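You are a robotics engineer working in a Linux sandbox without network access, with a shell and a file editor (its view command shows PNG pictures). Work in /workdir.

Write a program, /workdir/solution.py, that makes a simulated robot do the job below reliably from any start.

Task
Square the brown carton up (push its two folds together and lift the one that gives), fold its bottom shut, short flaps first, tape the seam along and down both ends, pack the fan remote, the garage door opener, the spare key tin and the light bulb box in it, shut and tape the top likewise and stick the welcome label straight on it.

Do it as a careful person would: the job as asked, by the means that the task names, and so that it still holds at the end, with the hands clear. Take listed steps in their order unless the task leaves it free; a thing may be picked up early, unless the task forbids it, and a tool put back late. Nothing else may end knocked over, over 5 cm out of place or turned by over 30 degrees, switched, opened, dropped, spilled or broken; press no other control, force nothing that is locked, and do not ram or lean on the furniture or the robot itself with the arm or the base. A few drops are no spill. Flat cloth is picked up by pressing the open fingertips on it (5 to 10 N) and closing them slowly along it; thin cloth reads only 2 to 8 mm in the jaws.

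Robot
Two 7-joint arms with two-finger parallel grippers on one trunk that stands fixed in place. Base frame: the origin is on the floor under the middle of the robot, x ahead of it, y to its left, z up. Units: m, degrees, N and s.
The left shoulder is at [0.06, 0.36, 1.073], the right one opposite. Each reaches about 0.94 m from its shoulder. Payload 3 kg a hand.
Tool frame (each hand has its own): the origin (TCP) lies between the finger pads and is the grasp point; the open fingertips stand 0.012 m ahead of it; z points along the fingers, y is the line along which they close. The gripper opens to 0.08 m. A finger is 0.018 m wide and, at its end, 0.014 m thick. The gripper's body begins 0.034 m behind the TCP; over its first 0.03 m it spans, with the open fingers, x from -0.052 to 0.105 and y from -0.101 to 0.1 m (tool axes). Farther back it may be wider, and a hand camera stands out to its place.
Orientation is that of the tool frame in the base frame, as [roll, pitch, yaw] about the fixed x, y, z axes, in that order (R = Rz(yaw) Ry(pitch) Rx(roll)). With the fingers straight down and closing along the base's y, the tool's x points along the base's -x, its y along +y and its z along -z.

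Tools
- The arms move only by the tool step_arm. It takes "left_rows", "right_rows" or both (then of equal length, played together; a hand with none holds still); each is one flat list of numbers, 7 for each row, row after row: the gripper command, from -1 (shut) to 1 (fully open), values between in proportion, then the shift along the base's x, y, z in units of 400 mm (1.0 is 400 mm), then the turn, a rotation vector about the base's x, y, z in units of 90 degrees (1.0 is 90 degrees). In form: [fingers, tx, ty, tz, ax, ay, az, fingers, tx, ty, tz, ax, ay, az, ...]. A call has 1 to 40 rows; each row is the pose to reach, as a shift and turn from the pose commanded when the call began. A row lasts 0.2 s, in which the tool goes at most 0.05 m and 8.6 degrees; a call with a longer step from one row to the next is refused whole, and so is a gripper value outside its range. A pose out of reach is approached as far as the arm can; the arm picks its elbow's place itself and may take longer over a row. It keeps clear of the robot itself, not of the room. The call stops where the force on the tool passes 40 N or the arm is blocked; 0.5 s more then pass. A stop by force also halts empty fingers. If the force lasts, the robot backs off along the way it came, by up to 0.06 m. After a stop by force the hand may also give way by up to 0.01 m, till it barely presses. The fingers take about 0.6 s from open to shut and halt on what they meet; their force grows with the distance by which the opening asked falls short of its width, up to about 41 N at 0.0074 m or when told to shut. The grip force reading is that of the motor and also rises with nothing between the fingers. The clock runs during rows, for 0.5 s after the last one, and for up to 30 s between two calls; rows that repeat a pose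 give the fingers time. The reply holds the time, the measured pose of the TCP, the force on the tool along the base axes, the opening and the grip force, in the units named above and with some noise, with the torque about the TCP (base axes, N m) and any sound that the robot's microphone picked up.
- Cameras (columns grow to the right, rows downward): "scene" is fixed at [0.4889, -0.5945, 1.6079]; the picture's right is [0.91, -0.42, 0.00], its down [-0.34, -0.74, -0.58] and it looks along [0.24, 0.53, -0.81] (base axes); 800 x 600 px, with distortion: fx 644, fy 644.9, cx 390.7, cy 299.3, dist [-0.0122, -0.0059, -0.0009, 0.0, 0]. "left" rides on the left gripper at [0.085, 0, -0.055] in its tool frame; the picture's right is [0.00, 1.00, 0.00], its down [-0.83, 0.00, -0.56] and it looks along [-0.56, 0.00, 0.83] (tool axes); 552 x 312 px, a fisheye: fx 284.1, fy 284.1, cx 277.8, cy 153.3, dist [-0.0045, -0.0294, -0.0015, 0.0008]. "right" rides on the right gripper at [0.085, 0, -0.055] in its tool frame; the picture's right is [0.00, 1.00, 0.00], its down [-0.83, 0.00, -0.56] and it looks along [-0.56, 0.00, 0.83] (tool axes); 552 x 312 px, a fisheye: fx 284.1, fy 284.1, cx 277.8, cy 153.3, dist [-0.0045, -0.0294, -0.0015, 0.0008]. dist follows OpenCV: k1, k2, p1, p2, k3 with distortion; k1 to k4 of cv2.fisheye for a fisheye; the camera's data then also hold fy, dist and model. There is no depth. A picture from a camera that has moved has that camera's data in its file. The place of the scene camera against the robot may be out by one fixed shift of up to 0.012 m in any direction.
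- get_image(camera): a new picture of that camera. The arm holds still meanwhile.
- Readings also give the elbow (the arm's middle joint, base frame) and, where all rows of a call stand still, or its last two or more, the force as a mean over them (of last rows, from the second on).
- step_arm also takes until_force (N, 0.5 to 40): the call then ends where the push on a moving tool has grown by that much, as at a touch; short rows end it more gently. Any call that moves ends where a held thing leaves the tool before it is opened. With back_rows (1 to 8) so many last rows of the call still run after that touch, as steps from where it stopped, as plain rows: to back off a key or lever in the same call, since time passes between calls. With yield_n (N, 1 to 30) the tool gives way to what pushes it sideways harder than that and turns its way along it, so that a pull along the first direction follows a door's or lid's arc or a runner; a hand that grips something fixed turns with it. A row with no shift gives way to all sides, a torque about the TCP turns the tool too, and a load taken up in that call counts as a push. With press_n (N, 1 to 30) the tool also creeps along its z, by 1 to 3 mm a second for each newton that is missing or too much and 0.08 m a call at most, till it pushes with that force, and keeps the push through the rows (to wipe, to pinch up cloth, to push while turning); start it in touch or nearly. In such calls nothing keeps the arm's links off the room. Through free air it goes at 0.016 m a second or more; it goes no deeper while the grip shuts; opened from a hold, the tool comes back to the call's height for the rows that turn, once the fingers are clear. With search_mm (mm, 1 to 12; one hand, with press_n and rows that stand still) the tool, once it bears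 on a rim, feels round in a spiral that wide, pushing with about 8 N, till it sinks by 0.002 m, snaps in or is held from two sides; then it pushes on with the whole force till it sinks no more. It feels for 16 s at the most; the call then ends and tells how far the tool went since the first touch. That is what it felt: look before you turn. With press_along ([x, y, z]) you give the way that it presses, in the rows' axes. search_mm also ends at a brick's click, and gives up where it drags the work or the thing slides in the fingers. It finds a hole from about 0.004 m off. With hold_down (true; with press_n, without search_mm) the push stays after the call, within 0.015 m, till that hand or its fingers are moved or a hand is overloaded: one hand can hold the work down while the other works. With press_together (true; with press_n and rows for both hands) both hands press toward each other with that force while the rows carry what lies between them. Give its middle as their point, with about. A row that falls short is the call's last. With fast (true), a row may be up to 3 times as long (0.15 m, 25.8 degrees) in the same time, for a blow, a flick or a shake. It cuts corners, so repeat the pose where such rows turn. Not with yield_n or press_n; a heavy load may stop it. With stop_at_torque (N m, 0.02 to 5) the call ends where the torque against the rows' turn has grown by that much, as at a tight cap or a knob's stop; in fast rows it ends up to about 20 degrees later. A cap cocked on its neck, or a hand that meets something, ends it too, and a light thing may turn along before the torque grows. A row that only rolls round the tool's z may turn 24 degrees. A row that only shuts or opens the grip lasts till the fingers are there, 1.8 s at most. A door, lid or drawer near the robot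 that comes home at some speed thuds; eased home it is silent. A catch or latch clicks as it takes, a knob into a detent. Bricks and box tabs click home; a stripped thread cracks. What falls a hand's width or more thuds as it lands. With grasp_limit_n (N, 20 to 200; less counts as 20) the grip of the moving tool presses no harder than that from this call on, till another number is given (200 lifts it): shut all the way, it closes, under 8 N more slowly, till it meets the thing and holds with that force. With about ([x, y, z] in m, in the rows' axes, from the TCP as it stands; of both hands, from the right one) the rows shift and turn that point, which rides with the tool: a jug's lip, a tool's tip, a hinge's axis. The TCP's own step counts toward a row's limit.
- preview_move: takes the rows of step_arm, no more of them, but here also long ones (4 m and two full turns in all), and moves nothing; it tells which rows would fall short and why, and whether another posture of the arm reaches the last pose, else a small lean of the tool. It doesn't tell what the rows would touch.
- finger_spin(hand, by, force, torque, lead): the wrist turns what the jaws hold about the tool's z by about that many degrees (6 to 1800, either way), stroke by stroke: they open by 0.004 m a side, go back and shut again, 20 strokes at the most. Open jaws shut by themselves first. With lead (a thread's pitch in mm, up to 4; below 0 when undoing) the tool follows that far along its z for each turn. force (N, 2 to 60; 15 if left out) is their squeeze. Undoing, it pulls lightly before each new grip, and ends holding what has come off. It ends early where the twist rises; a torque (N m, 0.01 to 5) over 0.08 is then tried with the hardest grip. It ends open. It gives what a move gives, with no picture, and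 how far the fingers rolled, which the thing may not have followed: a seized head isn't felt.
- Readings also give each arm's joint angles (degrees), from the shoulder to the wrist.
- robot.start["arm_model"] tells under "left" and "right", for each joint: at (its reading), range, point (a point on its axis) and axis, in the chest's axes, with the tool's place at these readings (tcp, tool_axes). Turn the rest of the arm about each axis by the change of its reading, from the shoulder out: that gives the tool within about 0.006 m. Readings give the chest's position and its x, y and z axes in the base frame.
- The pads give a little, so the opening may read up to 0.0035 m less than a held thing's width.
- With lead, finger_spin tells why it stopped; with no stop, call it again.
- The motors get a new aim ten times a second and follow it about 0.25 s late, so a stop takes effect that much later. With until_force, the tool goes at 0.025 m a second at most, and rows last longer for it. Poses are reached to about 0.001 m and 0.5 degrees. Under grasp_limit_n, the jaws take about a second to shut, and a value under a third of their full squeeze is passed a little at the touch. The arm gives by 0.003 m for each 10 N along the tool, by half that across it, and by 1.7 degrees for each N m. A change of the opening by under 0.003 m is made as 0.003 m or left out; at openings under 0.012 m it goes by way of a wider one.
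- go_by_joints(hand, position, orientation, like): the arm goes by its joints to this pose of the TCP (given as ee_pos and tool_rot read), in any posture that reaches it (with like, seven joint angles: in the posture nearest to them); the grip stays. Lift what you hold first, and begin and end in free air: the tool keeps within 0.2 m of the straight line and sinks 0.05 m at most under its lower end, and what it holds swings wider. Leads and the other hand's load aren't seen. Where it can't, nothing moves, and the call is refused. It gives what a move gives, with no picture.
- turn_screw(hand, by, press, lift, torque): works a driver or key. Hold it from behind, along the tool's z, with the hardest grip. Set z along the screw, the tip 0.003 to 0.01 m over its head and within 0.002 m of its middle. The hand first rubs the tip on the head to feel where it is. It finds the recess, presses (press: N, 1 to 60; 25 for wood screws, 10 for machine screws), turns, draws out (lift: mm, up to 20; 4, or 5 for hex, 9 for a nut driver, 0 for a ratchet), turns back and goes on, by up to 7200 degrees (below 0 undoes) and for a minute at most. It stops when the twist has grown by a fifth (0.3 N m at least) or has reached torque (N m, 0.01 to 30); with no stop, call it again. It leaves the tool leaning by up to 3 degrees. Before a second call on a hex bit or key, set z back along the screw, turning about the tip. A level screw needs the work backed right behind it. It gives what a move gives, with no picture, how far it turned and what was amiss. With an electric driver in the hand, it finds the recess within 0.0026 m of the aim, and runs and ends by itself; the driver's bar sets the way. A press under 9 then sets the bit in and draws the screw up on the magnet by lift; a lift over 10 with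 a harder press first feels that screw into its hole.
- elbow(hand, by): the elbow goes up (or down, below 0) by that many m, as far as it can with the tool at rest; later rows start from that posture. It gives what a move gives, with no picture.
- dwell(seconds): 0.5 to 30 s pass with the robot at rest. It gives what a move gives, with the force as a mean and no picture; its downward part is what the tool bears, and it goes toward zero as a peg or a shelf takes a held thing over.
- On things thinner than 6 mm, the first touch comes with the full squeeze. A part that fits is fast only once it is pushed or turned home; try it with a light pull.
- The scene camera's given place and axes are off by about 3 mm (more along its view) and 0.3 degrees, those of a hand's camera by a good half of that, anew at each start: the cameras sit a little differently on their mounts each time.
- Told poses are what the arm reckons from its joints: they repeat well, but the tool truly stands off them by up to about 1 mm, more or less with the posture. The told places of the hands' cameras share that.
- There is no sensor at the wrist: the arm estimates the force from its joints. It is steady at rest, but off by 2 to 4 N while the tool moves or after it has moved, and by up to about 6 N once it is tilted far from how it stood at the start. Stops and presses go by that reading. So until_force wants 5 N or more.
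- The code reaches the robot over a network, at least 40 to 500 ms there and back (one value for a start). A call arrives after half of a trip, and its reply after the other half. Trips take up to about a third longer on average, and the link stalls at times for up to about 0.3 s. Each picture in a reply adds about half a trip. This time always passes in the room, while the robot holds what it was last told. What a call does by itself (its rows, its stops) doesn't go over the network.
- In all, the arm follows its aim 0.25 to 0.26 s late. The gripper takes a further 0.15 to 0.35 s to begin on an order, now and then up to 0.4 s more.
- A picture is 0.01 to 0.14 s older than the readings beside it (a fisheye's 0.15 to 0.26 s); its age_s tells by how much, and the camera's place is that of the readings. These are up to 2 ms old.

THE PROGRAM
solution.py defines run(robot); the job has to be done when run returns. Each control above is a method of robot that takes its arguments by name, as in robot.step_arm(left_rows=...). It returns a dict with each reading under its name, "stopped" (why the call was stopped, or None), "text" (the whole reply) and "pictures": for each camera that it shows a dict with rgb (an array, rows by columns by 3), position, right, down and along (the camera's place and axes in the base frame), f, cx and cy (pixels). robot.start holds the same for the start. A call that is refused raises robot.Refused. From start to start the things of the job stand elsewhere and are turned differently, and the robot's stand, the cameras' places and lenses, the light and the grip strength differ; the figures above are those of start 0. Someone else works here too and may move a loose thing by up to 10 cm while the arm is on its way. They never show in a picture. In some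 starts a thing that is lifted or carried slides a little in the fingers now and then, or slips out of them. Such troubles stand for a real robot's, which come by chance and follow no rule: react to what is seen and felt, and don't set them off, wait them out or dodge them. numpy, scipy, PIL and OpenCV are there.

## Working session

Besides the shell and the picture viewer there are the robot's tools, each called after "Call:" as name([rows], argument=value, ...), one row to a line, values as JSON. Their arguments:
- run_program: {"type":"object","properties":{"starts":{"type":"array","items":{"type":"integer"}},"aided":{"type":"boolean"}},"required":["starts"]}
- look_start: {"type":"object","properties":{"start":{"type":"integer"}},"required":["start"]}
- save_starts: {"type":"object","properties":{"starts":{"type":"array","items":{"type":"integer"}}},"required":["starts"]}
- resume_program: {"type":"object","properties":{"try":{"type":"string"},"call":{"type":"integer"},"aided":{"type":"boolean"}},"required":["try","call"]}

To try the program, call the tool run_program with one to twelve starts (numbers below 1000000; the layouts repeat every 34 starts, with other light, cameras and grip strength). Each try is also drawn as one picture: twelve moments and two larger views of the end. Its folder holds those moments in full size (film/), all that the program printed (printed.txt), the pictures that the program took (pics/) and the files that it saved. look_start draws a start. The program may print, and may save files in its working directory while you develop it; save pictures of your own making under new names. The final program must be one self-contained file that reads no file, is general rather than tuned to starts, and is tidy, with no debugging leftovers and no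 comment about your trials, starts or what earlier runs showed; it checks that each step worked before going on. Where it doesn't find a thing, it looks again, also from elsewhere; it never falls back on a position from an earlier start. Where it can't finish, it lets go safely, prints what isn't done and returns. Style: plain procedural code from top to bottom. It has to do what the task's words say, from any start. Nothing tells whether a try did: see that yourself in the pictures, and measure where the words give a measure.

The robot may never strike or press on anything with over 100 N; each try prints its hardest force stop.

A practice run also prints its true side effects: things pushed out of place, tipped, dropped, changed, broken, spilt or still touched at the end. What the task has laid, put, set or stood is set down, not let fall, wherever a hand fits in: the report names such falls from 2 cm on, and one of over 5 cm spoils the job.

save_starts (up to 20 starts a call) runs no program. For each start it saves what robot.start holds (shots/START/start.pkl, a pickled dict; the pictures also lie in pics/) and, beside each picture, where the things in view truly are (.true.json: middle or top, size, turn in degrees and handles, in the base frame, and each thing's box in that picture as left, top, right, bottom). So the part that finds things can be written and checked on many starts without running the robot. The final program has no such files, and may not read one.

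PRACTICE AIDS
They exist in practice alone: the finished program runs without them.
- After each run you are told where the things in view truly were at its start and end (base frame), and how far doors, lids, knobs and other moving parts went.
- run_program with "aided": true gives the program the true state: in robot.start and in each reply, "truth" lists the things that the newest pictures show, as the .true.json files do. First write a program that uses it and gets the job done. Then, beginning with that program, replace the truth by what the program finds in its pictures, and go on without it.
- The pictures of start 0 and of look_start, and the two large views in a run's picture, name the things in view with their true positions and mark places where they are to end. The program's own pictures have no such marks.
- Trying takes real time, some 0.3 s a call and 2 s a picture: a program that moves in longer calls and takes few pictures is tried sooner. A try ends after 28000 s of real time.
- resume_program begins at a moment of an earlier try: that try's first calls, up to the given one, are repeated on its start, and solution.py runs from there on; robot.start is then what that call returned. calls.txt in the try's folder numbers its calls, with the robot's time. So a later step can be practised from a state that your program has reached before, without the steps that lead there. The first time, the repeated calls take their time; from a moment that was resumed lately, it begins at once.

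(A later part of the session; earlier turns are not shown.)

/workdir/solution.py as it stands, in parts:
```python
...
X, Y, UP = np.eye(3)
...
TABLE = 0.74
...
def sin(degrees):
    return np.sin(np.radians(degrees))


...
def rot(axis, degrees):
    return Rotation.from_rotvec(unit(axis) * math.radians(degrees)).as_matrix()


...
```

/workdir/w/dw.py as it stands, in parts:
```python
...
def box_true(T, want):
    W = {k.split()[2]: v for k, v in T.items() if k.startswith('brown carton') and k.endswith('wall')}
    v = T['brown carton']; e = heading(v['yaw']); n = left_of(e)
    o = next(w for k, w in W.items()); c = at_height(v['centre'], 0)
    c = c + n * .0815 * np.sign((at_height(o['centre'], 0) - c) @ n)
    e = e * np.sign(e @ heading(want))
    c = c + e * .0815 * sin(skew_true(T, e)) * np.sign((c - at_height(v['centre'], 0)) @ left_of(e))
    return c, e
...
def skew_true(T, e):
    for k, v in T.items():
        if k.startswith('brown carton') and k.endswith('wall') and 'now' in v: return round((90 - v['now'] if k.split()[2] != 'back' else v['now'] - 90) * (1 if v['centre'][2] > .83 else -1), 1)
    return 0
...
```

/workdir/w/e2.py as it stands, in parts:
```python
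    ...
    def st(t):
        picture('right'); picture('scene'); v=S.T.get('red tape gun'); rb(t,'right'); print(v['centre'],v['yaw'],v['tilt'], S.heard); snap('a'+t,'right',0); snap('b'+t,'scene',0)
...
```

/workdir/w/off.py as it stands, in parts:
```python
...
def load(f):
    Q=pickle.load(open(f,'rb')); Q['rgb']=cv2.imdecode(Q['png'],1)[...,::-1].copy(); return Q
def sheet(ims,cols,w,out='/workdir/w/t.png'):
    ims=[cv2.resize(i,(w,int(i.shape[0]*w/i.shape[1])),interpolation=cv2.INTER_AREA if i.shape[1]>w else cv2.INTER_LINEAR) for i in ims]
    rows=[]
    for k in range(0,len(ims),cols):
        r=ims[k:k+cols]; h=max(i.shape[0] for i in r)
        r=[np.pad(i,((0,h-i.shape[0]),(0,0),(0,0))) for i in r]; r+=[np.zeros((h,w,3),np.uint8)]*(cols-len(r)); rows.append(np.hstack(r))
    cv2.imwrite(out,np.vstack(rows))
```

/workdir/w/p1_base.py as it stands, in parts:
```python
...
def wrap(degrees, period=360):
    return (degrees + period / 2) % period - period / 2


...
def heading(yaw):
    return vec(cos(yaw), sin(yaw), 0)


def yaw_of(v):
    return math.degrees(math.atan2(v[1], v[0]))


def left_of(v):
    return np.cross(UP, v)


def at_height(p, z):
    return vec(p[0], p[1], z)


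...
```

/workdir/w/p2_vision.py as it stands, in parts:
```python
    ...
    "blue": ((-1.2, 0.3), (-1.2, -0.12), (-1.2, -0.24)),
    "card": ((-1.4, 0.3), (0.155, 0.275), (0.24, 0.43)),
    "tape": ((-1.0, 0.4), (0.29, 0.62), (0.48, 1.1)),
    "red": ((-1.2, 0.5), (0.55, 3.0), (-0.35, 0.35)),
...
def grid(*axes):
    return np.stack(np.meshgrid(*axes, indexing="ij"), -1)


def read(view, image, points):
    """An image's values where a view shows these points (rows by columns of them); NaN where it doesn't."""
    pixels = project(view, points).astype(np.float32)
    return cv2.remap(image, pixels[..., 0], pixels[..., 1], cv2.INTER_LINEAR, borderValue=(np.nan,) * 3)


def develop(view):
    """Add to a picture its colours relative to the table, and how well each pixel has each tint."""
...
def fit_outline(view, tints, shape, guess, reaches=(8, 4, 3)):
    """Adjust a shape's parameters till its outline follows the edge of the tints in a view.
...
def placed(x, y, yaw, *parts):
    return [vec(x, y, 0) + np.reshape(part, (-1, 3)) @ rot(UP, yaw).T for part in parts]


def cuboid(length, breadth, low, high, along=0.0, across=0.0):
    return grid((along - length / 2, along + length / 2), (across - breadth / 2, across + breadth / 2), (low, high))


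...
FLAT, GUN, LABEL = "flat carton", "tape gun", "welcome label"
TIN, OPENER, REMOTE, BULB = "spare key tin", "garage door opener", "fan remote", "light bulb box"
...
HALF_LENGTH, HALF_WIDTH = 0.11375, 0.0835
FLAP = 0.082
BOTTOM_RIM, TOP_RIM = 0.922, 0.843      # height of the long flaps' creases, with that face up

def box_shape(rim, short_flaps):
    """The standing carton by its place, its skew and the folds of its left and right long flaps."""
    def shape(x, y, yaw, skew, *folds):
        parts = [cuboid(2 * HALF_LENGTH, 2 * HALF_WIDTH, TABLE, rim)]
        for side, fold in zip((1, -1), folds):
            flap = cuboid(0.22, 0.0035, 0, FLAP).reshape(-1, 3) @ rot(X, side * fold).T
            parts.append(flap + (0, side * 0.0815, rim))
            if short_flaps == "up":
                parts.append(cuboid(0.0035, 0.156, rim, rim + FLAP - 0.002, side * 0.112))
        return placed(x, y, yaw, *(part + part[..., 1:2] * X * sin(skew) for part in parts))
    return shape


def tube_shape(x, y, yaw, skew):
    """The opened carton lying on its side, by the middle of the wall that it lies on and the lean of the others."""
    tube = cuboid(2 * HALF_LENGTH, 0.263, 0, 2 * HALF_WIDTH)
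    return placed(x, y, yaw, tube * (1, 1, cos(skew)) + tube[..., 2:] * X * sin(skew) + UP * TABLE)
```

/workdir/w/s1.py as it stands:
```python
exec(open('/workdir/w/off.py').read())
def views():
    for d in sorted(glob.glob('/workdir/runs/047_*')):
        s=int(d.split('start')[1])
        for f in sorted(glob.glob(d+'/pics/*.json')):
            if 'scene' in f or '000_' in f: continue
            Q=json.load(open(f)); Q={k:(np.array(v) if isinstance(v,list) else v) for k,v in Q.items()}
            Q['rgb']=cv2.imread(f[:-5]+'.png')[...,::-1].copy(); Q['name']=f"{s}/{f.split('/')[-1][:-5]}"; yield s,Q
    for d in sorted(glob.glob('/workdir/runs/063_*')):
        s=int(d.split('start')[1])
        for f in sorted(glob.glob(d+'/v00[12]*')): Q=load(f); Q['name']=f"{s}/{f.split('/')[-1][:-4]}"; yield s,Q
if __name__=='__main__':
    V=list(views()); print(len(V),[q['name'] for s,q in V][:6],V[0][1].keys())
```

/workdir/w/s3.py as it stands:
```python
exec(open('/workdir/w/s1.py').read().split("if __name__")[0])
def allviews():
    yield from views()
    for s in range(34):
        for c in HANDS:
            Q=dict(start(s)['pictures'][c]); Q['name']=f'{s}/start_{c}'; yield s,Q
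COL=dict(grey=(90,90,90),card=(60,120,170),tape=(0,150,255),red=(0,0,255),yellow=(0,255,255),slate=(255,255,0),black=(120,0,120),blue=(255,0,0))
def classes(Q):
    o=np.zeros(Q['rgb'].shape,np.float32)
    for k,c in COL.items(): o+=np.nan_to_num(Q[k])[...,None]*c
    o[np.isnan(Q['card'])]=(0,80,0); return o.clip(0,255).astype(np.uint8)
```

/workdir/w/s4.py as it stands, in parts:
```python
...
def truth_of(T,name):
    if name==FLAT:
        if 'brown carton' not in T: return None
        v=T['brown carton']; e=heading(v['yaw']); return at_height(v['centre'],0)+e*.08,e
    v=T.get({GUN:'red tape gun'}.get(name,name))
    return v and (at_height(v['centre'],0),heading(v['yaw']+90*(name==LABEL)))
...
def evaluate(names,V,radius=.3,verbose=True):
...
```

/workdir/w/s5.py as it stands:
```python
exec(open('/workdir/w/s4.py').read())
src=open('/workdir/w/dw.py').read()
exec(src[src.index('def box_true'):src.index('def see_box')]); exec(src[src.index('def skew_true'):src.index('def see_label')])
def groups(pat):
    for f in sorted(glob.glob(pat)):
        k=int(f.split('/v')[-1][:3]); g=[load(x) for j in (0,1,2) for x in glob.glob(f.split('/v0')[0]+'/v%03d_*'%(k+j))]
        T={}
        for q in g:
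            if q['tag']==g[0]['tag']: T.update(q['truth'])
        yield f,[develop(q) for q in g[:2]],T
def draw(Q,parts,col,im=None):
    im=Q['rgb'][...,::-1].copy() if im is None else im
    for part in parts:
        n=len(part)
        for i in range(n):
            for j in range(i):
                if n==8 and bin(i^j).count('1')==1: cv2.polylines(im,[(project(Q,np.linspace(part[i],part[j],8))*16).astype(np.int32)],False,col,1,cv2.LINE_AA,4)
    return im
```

View /workdir/w/t.png

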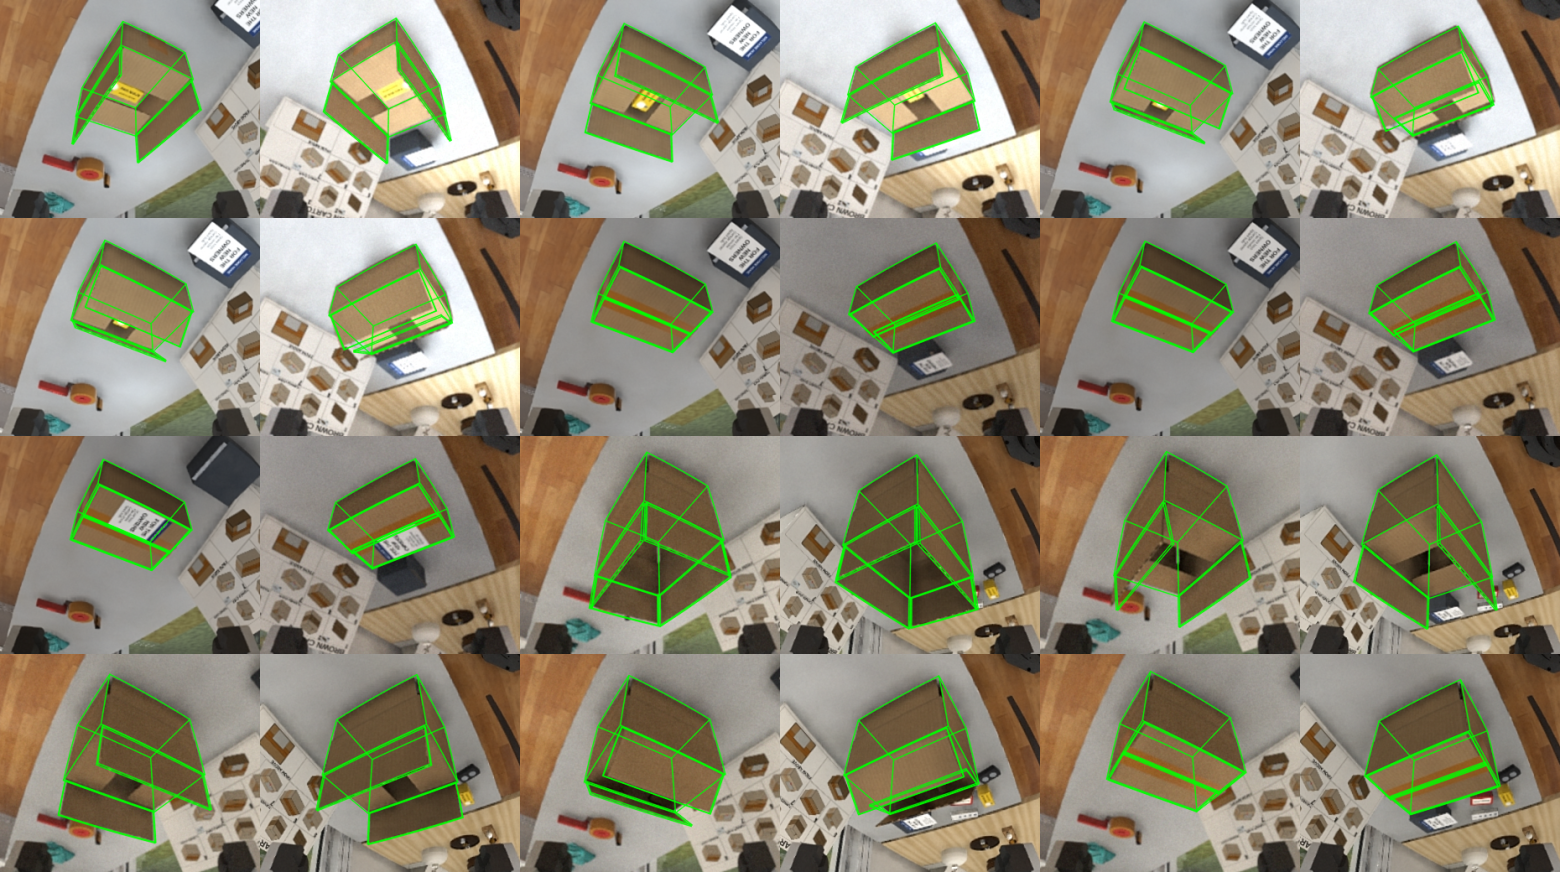

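```bash
cd /workdir
cat > /tmp/a.py <<'E'
exec(open('/workdir/w/s5.py').read())
Q=develop(load(glob.glob('/workdir/runs/063_start30/v021*')[0])); L=np.log(cv2.blur(Q['colour'],(3,3)))
for x,y in ((260,185),(280,180),(300,178),(320,170),(250,195),(340,150),(270,200)): c=L[y,x]; print((x,y),Q['rgb'][y,x],np.round([c.max(),c[0]-c[1],c[1]-c[2]],2))
Q2=develop(load(glob.glob('/workdir/runs/061_start2/v028*')[0]))
Q3=develop(load(glob.glob('/workdir/runs/061_start2/v016*')[0])); Q4=develop(load(glob.glob('/workdir/runs/062_start2/v009*')[0]))
sheet([x for q in (Q,Q2,Q3,Q4) for x in (q['rgb'][...,::-1],classes(q))],2,700)
V=[(s,develop(q)) for s,q in allviews() if 'left' in q['name']]
evaluate([REMOTE,BULB,OPENER,TIN],V)
E
python /tmp/a.py 2>&1 | grep -v -i warn
```

```text
(260, 185) [38 28 18] [-1.39  0.23  0.34]
(280, 180) [40 29 17] [-1.55  0.32  0.48]
(300, 178) [39 27 13] [-1.41  0.34  0.55]
(320, 170) [48 33 18] [-1.17  0.32  0.49]
(250, 195) [80 57 34] [-0.72  0.29  0.43]
(340, 150) [64 49 32] [-0.85  0.23  0.34]
(270, 200) [249 248 246] [ 0.31 -0.02 -0.05]
fan remote n 92 full 74 good 79 full&bad 0
   near 49 mean [ 0.25  0.52 -0.06] sd [2.03 1.94 0.32] prod [0.97 0.98 1.  ]
   score [0.78 0.87 1.1 ] q [1. 1. 1.] mean [ 0.24  0.65 -0.06] sd [2.07 2.01 0.32] max [6.4 7.1 0.9]
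   wrong: score [0.58 0.58 0.61 0.66 0.68] q [0.71 0.73 0.73 0.79 1.03] prod [0.4  0.42 0.48 0.7 ] | good prod [0.78 0.81 0.83 0.85]
      4/start_left [ 1.1   1.   -6.44  5.09  0.31  0.39]
      7/start_left [ 0.98  1.   -4.38  7.15  0.19  0.38]
light bulb box n 92 full 73 good 82 full&bad 0
   near 43 mean [ 0.11  0.48 -0.92] sd [1.99 1.91 4.74] prod [0.25 0.36 0.81]
   score [0.65 0.9  0.97] q [0.27 0.8  0.93] mean [-0.27  0.27 -0.55] sd [2.37 2.01 3.69] max [ 6.7  6.4 30.9]
   wrong: score [0.09 0.26 0.29 0.49 0.76] q [0.   0.   0.   0.32 0.51] prod [0.   0.   0.09 0.39] | good prod [0.25 0.36 0.54 0.65]
      12/013_left [  0.94   0.27   4.47   1.69 -30.9    0.3 ]
      17/012_left [ 0.9   0.4   2.53  2.34 -6.34  0.3 ]
garage door opener n 92 full 58 good 62 full&bad 0
   near 38 mean [ 0.12 -0.19 -0.21] sd [1.99 1.83 0.34] prod [0.7  0.87 0.9 ]
   score [0.75 0.84 0.95] q [0.79 0.92 1.  ] mean [-0.06 -0.33 -0.17] sd [2.05 2.22 0.37] max [6.9 5.4 0.9]
   wrong: score [0.57 0.58 0.59 0.62 0.66] q [0.55 0.6  0.68 0.69 0.7 ] prod [0.36 0.37 0.43 0.45] | good prod [0.62 0.7  0.74 0.75]
spare key tin n 92 full 84 good 87 full&bad 0
   near 50 mean [ 0.07 -0.53 -0.16] sd [1.58 1.79 0.33] prod [0.75 0.79 0.81]
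   score [0.69 0.84 0.97] q [0.86 0.88 0.93] mean [-0.21 -0.12 -0.09] sd [2.36 1.98 0.35] max [7.3 6.4 1.2]
   wrong: score [0.5  0.5  0.56 0.57 0.64] q [0.   0.   0.   0.41 0.46] prod [0.  0.  0.2 0.3] | good prod [0.61 0.63 0.67 0.74]
      4/start_left [ 0.76  0.89 -5.24  6.39  0.66  0.45]
```

View /workdir/w/t.png

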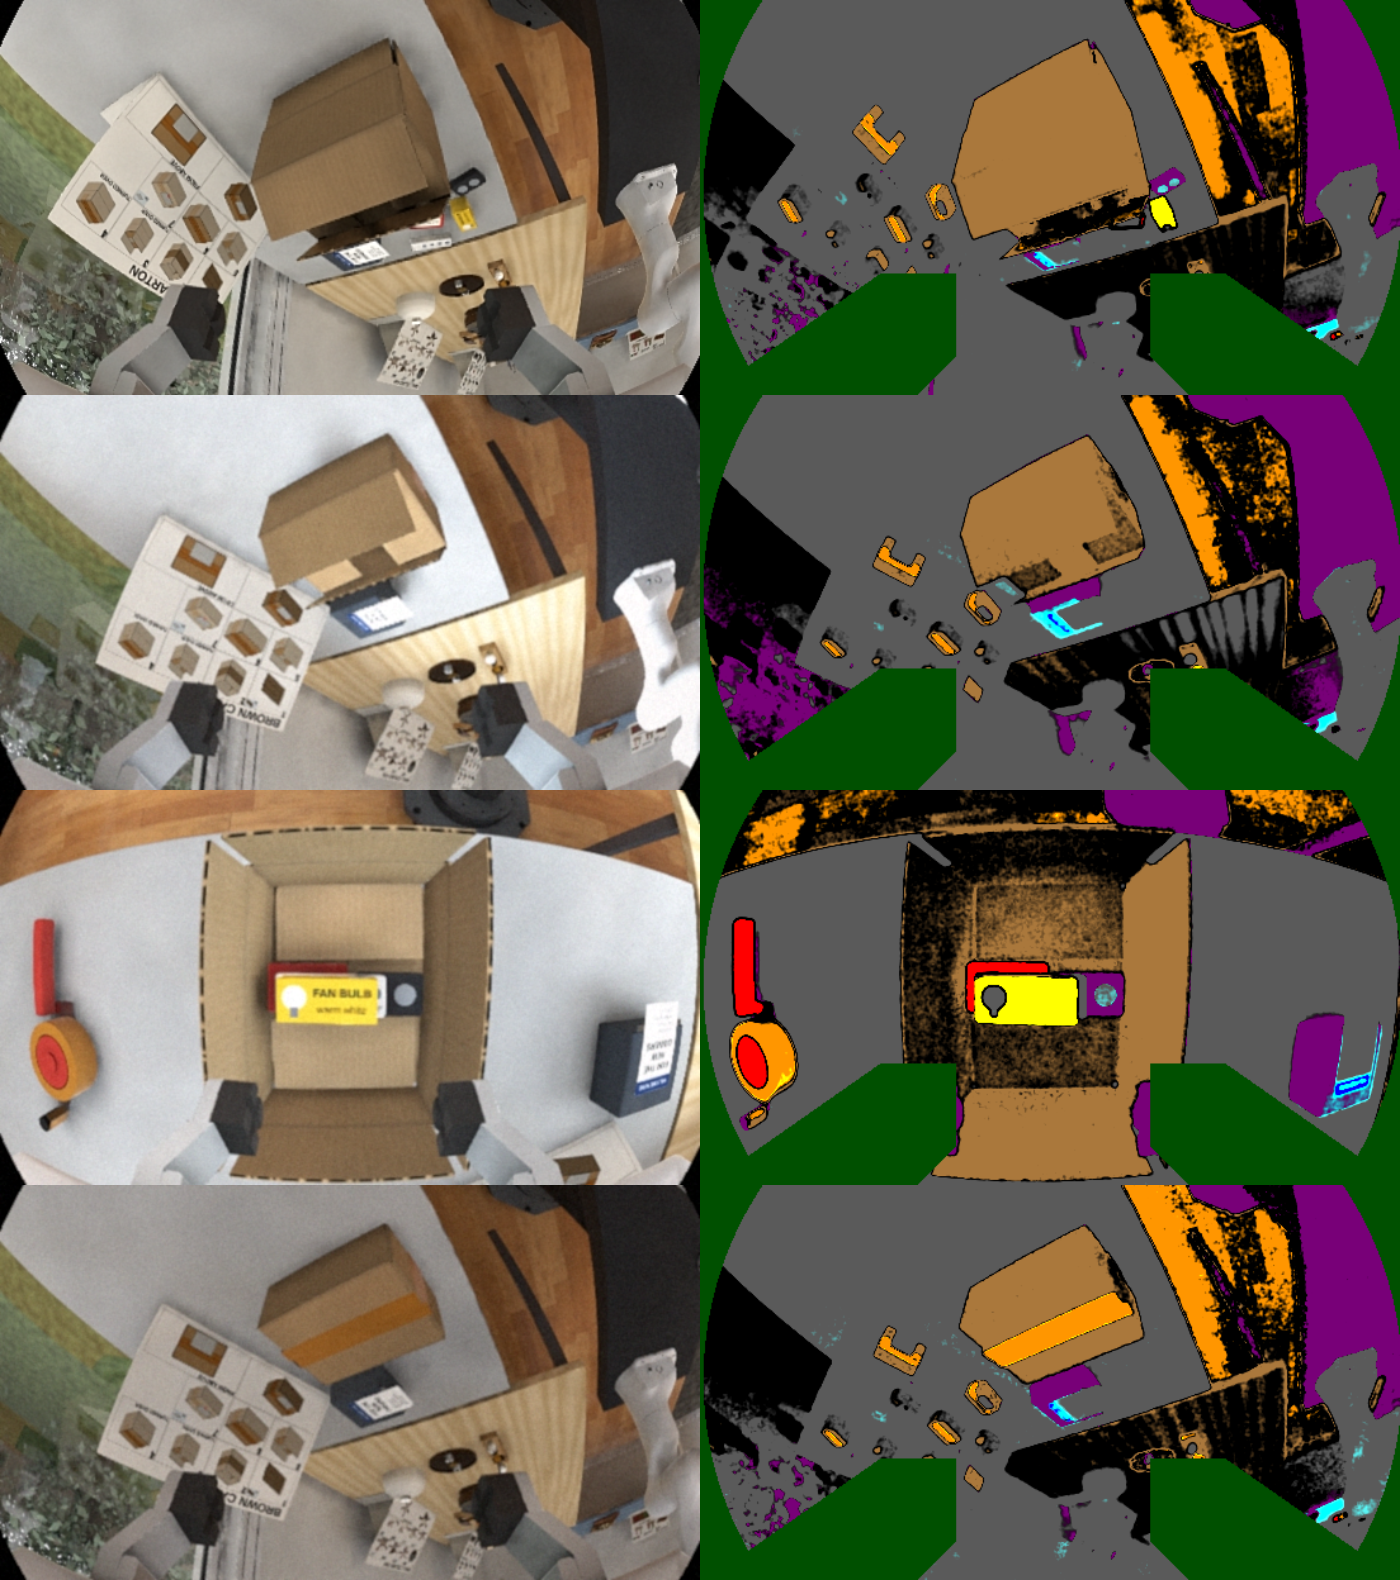

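```bash
cd /workdir; cat > /tmp/a.py <<'E'
exec(open('/workdir/w/s5.py').read())
R=[]
for s,Q in allviews():
    t=truth_of(tru(s),FLAT)
    if not t: continue
    develop(Q); P=at_height(t[0],.75)+grid(np.linspace(-.17,.17,40),np.linspace(-.11,.11,30),[0])[:,:,0]@np.array([t[1],left_of(t[1]),UP])
    c=np.log(read(Q,Q['colour'],P)).reshape(-1,3); c=c[np.isfinite(c[:,0])]
    if len(c)>200:
        f=np.column_stack([c.max(1),c[:,0]-c[:,1],c[:,1]-c[:,2]]); R.append((Q['name'],*np.median(f,0),*(np.percentile(f,90,axis=0)-np.percentile(f,10,axis=0))))
A=np.array([r[1:] for r in R]); print(np.percentile(A,[0,3,10,50,90,97,100],axis=0).round(2)); print([(r[0],np.round(r[2:4],2).tolist()) for r in sorted(R,key=lambda r:r[2])[:6]])
Q=develop(load(glob.glob('/workdir/runs/061_start2/v016*')[0])); L=np.log(cv2.blur(Q['colour'],(5,5)))
for x,y in ((180,100),(270,50),(270,100),(270,210),(360,120),(270,270),(100,120),(450,120)): c=L[y,x]; print((x,y),Q['rgb'][y,x],np.round([c.max(),c[0]-c[1],c[1]-c[2]],2))
E
python /tmp/a.py 2>&1 | grep -v -i warn
```

```text
[[-0.17  0.13  0.25  0.04  0.01  0.02]
 [-0.08  0.18  0.28  0.07  0.01  0.02]
 [-0.05  0.18  0.29  0.08  0.01  0.02]
 [-0.02  0.2   0.31  0.11  0.02  0.03]
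 [ 0.03  0.21  0.32  0.15  0.03  0.04]
 [ 0.07  0.21  0.33  0.17  0.03  0.05]
 [ 0.11  0.22  0.33  0.29  0.11  0.11]]
[('27/start_right', [0.12999999523162842, 0.25]), ('13/start_left', [0.15000000596046448, 0.25]), ('25/start_left', [0.18000000715255737, 0.2800000011920929]), ('10/start_left', [0.18000000715255737, 0.28999999165534973]), ('32/start_left', [0.18000000715255737, 0.28999999165534973]), ('18/start_left', [0.18000000715255737, 0.28999999165534973])]
(180, 100) [191 167 130] [-0.07  0.14  0.25]
(270, 50) [166 145 113] [-0.15  0.14  0.26]
(270, 100) [197 166 126] [-0.01  0.17  0.27]
(270, 210) [179 155 122] [-0.12  0.15  0.25]
(360, 120) [116  94  67] [-0.47  0.22  0.31]
(270, 270) [130 103  75] [-0.43  0.22  0.33]
(100, 120) [206 202 205] [ 0.01  0.01 -0.  ]
(450, 120) [212 215 220] [ 0.03  0.   -0.  ]
```

```bash
cd /workdir; python - <<'E'
s=open('w/p2_vision.py').read()
s=s.replace('"card": ((-1.4, 0.3), (0.155, 0.275), (0.24, 0.43)),','"card": ((-2.0, 0.4), (0.105, 0.33), (0.19, 0.55)),')
s=s.replace('"tape": ((-1.0, 0.4), (0.29, 0.62), (0.48, 1.1)),','"tape": ((-1.4, 0.4), (0.24, 0.62), (0.5, 1.1)),')
a=s.index('def box_shape'); b=s.index('def tube_shape')
s=s[:a]+'''def box_shape(rim, stage):
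    """The standing carton by its place and skew, with its flaps as they are at a stage of shutting it."""
    parts = [cuboid(2 * HALF_LENGTH, 2 * HALF_WIDTH - 0.01, TABLE, rim), cuboid(2 * HALF_LENGTH - 0.01, 2 * HALF_WIDTH, TABLE, rim)]
    for side in (1, -1):
        fold = {"open": 0, "short flaps in": 0, "creased": 40, "shut": 90}[stage]
        parts.append(cuboid(0.216, 0.0035, 0, FLAP) @ rot(X, side * fold).T + (0, side * 0.0815, rim))
        if stage == "open":
            parts.append(cuboid(0.0035, 0.152, rim, rim + FLAP - 0.003, side * 0.112))
    parts[:2] = [np.vstack(parts[:2])]
    return lambda x, y, yaw, skew: placed(x, y, yaw, *(part + part[..., 1:2] * X * sin(skew) for part in parts))


'''+s[b:]
open('w/p2_vision.py','w').write(s)
E
cat > /tmp/a.py <<'E'
exec(open('/workdir/w/s5.py').read())
ims=[]; R=[]
for f,V,T in itertools.chain(groups('/workdir/runs/05[2357]*/v*_box_left.pkl'),groups('/workdir/runs/06[12]*/v*_box_left.pkl'),*[groups('/workdir/runs/063_start30/v*_%s_left.pkl'%t) for t in ('open','short','creased','taped')]):
    if 'brown carton' not in T: continue
    rim=BOTTOM_RIM if T['brown carton']['centre'][2]>.83 else TOP_RIM; face='bottom' if rim>.9 else 'top'
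    F={k.split()[2]:v['now'] for k,v in T.items() if k.endswith(face+' flap')}
    c,e=box_true(T,0 if abs(heading(T['brown carton']['yaw'])[0])>.7 else -90); sk=skew_true(T,e)
    fold=F.get('front',F.get('back',0)); st='open' if max(F.get('left',0),F.get('right',0))<30 else 'short flaps in' if fold<20 else 'creased' if fold<60 else 'shut'
    print(f[14:30],face[0],st[:5].ljust(5),'sk %4.1f'%sk,end='')
    for Q in V:
        v,q=fit_outline(Q,'card tape',box_shape(rim,st),(c[0]+.025,c[1]-.025,yaw_of(e)+5,0),(24,12,6,3,3))
        print(' | d %4.1f %4.1f'%tuple((v[:2]-c[:2])*1e3),'yaw %4.1f dsk %4.1f'%(wrap(v[2]-yaw_of(e)),v[3]-sk),'q %.2f'%q,end='')
    print()
for Q in map(load,glob.glob('/workdir/runs/06*/v*tube*.pkl')):
    develop(Q); T=Q['truth']; v=T.get('brown carton'); 
    if v: print(v['centre'],v['yaw'],[x['now'] for k,x in T.items() if k.endswith('wall')],fit_outline(Q,'card tape',tube_shape,(v['centre'][0]+.02,v['centre'][1]-.02,v['yaw']+4,0),(24,12,6,3,3)))
V=[(s,develop(q)) for s,q in allviews() if 'right' in q['name']]
evaluate([FLAT,GUN],V)
E
python /tmp/a.py 2>&1 | grep -v -i warn
```

```text
  ret = um.true_divide(
  ret = _var(a, axis=axis, dtype=dtype, out=out, ddof=ddof,
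  arrmean = um.true_divide(arrmean, div, out=arrmean,
  ret = um.true_divide(
052_start2/v003_ b open  sk -2.9 | d -1.3 -3.6 yaw -0.0 dsk -1.2 q 0.95 | d  3.0 -2.8 yaw -0.0 dsk  0.8 q 0.86
052_start2/v006_ b short sk  0.8 | d -1.2 -3.1 yaw  0.2 dsk -1.0 q 0.91 | d  3.1 -2.2 yaw  0.2 dsk  0.6 q 0.92
052_start2/v009_ b short sk  2.4 | d -2.7 -3.5 yaw  0.4 dsk  0.3 q 0.88 | d  1.7 -4.1 yaw  0.2 dsk  0.1 q 0.92
053_start2/v003_ b open  sk -2.0 | d -1.2 -3.3 yaw -0.3 dsk -1.4 q 0.96 | d  2.9 -3.0 yaw  0.2 dsk  0.8 q 0.75
053_start2/v006_ b short sk  0.8 | d -1.9 -4.4 yaw -0.4 dsk -1.0 q 0.92 | d  2.4 -3.9 yaw -0.3 dsk  0.4 q 0.90
053_start2/v009_ b short sk  2.4 | d -2.0 -3.8 yaw  0.2 dsk  0.3 q 0.86 | d  1.3 -4.5 yaw -0.1 dsk  0.0 q 0.81
053_start2/v012_ b creas sk  2.3 | d -2.7 -2.7 yaw  0.3 dsk  0.9 q 0.87 | d  1.6 -3.4 yaw  0.1 dsk  0.1 q 0.92
055_start2/v001_ b shut  sk  2.4 | d -1.3 -6.0 yaw  0.3 dsk  0.4 q 0.89 | d  2.9 -2.3 yaw -0.1 dsk -0.3 q 0.88
057_start2/v001_ b short sk  2.3 | d -1.8 -2.7 yaw  0.0 dsk  0.3 q 0.86 | d  1.9 -3.7 yaw -0.3 dsk -0.2 q 0.87
057_start2/v004_ b creas sk  2.4 | d -1.7 -2.9 yaw  0.4 dsk  0.9 q 0.86 | d  2.1 -3.4 yaw  0.0 dsk -0.1 q 0.91
057_start2/v008_ b shut  sk  2.4 | d -1.2 -5.2 yaw  0.4 dsk  0.6 q 0.89 | d  2.7 -1.8 yaw -0.1 dsk -0.3 q 0.87
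057_start2/v011_ t open  sk -2.4 | d -1.9 -2.6 yaw  0.5 dsk  0.8 q 0.96 | d  3.3 -3.0 yaw -0.3 dsk -0.4 q 0.90
061_start2/v018_ t open  sk -2.3 | d  0.0 -5.3 yaw -0.6 dsk -0.8 q 0.97 | d  4.4 -3.5 yaw -0.7 dsk  1.0 q 0.86
061_start2/v021_ t short sk -2.3 | d -0.5 -5.3 yaw -0.6 dsk -1.1 q 0.96 | d  3.7 -3.1 yaw -0.6 dsk  1.1 q 0.86
061_start2/v024_ t short sk -2.3 | d -1.3 -3.2 yaw  0.5 dsk  0.9 q 0.97 | d  3.5 -2.3 yaw -0.3 dsk -0.6 q 0.93
061_start2/v027_ t creas sk -2.3 | d -0.6 -3.8 yaw -0.2 dsk  0.5 q 0.95 | d  4.9 -1.4 yaw -0.6 dsk -0.5 q 0.90
062_start2/v001_ t creas sk -2.3 | d -1.0 -3.9 yaw  0.1 dsk  0.5 q 0.95 | d  4.4 -2.4 yaw -0.3 dsk -0.5 q 0.92
062_start2/v005_ t shut  sk -2.2 | d -0.7 -4.8 yaw  0.3 dsk  0.4 q 0.93 | d  3.9 -1.8 yaw  0.0 dsk -0.4 q 0.89
062_start2/v008_ t shut  sk -2.2 | d -0.2 -4.3 yaw  0.5 dsk  0.5 q 0.92 | d  3.5 -1.7 yaw  0.1 dsk -0.4 q 0.89
062_start2/v012_ t shut  sk -2.3 | d -1.1 -4.1 yaw  0.3 dsk  0.6 q 0.93 | d  3.5 -1.5 yaw  0.1 dsk -0.2 q 0.73
063_start30/v011 b open  sk -0.3 | d -1.7  4.2 yaw -0.9 dsk -0.9 q 0.85 | d  0.2 -2.7 yaw -0.6 dsk  1.0 q 0.90
063_start30/v014 b short sk  0.5 | d -2.5  6.4 yaw -0.3 dsk -0.5 q 0.85 | d -0.4 -1.9 yaw  0.4 dsk  0.4 q 0.96
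063_start30/v017 b short sk  2.4 | d -3.1  5.9 yaw -0.1 dsk -0.1 q 0.86 | d -0.9 -3.4 yaw  0.1 dsk -0.2 q 0.82
063_start30/v020 b creas sk  2.4 | d -3.4  5.8 yaw  0.0 dsk  0.1 q 0.92 | d -1.9 -3.0 yaw  0.3 dsk -0.1 q 0.91
063_start30/v025 b shut  sk -0.3 | d -1.3  4.1 yaw -0.5 dsk  0.2 q 0.85 | d  0.8 -2.3 yaw -0.6 dsk -0.1 q 0.90
[0.6, -0.314, 0.742] -88.0 [88.2, 91.8, 91.8] (array([  0.5995,  -0.3145, -88.1258,   0.9749]), np.float64(0.8009950248756219))
[0.6, -0.314, 0.742] -88.0 [88.2, 91.8] (array([  0.5984,  -0.3106, -88.0061,  -4.5168]), np.float64(0.7857142857142857))
flat carton n 58 full 16 good 57 full&bad 0
   near 2 mean [ 2.14 -1.33  0.54] sd [2.83 0.03 0.56] prod [0.73 0.76]
   score [0.86 0.88 0.95] q [0.76 0.78 0.86] mean [ 1.45 -0.13  0.25] sd [2.43 2.83 0.47] max [6.  6.5 1.1]
   wrong: score [0.25] q [0.29] prod [0.07] | good prod [0.66 0.73 0.74 0.76]
tape gun n 9 full 3 good 9 full&bad 0
   near 0 mean [nan nan nan] sd [nan nan nan] prod []
   score [0.98 0.98 0.98] q [0.82 0.83 0.95] mean [-1.72  1.17  0.4 ] sd [2.52 2.27 0.11] max [5.1 3.2 0.6]
```

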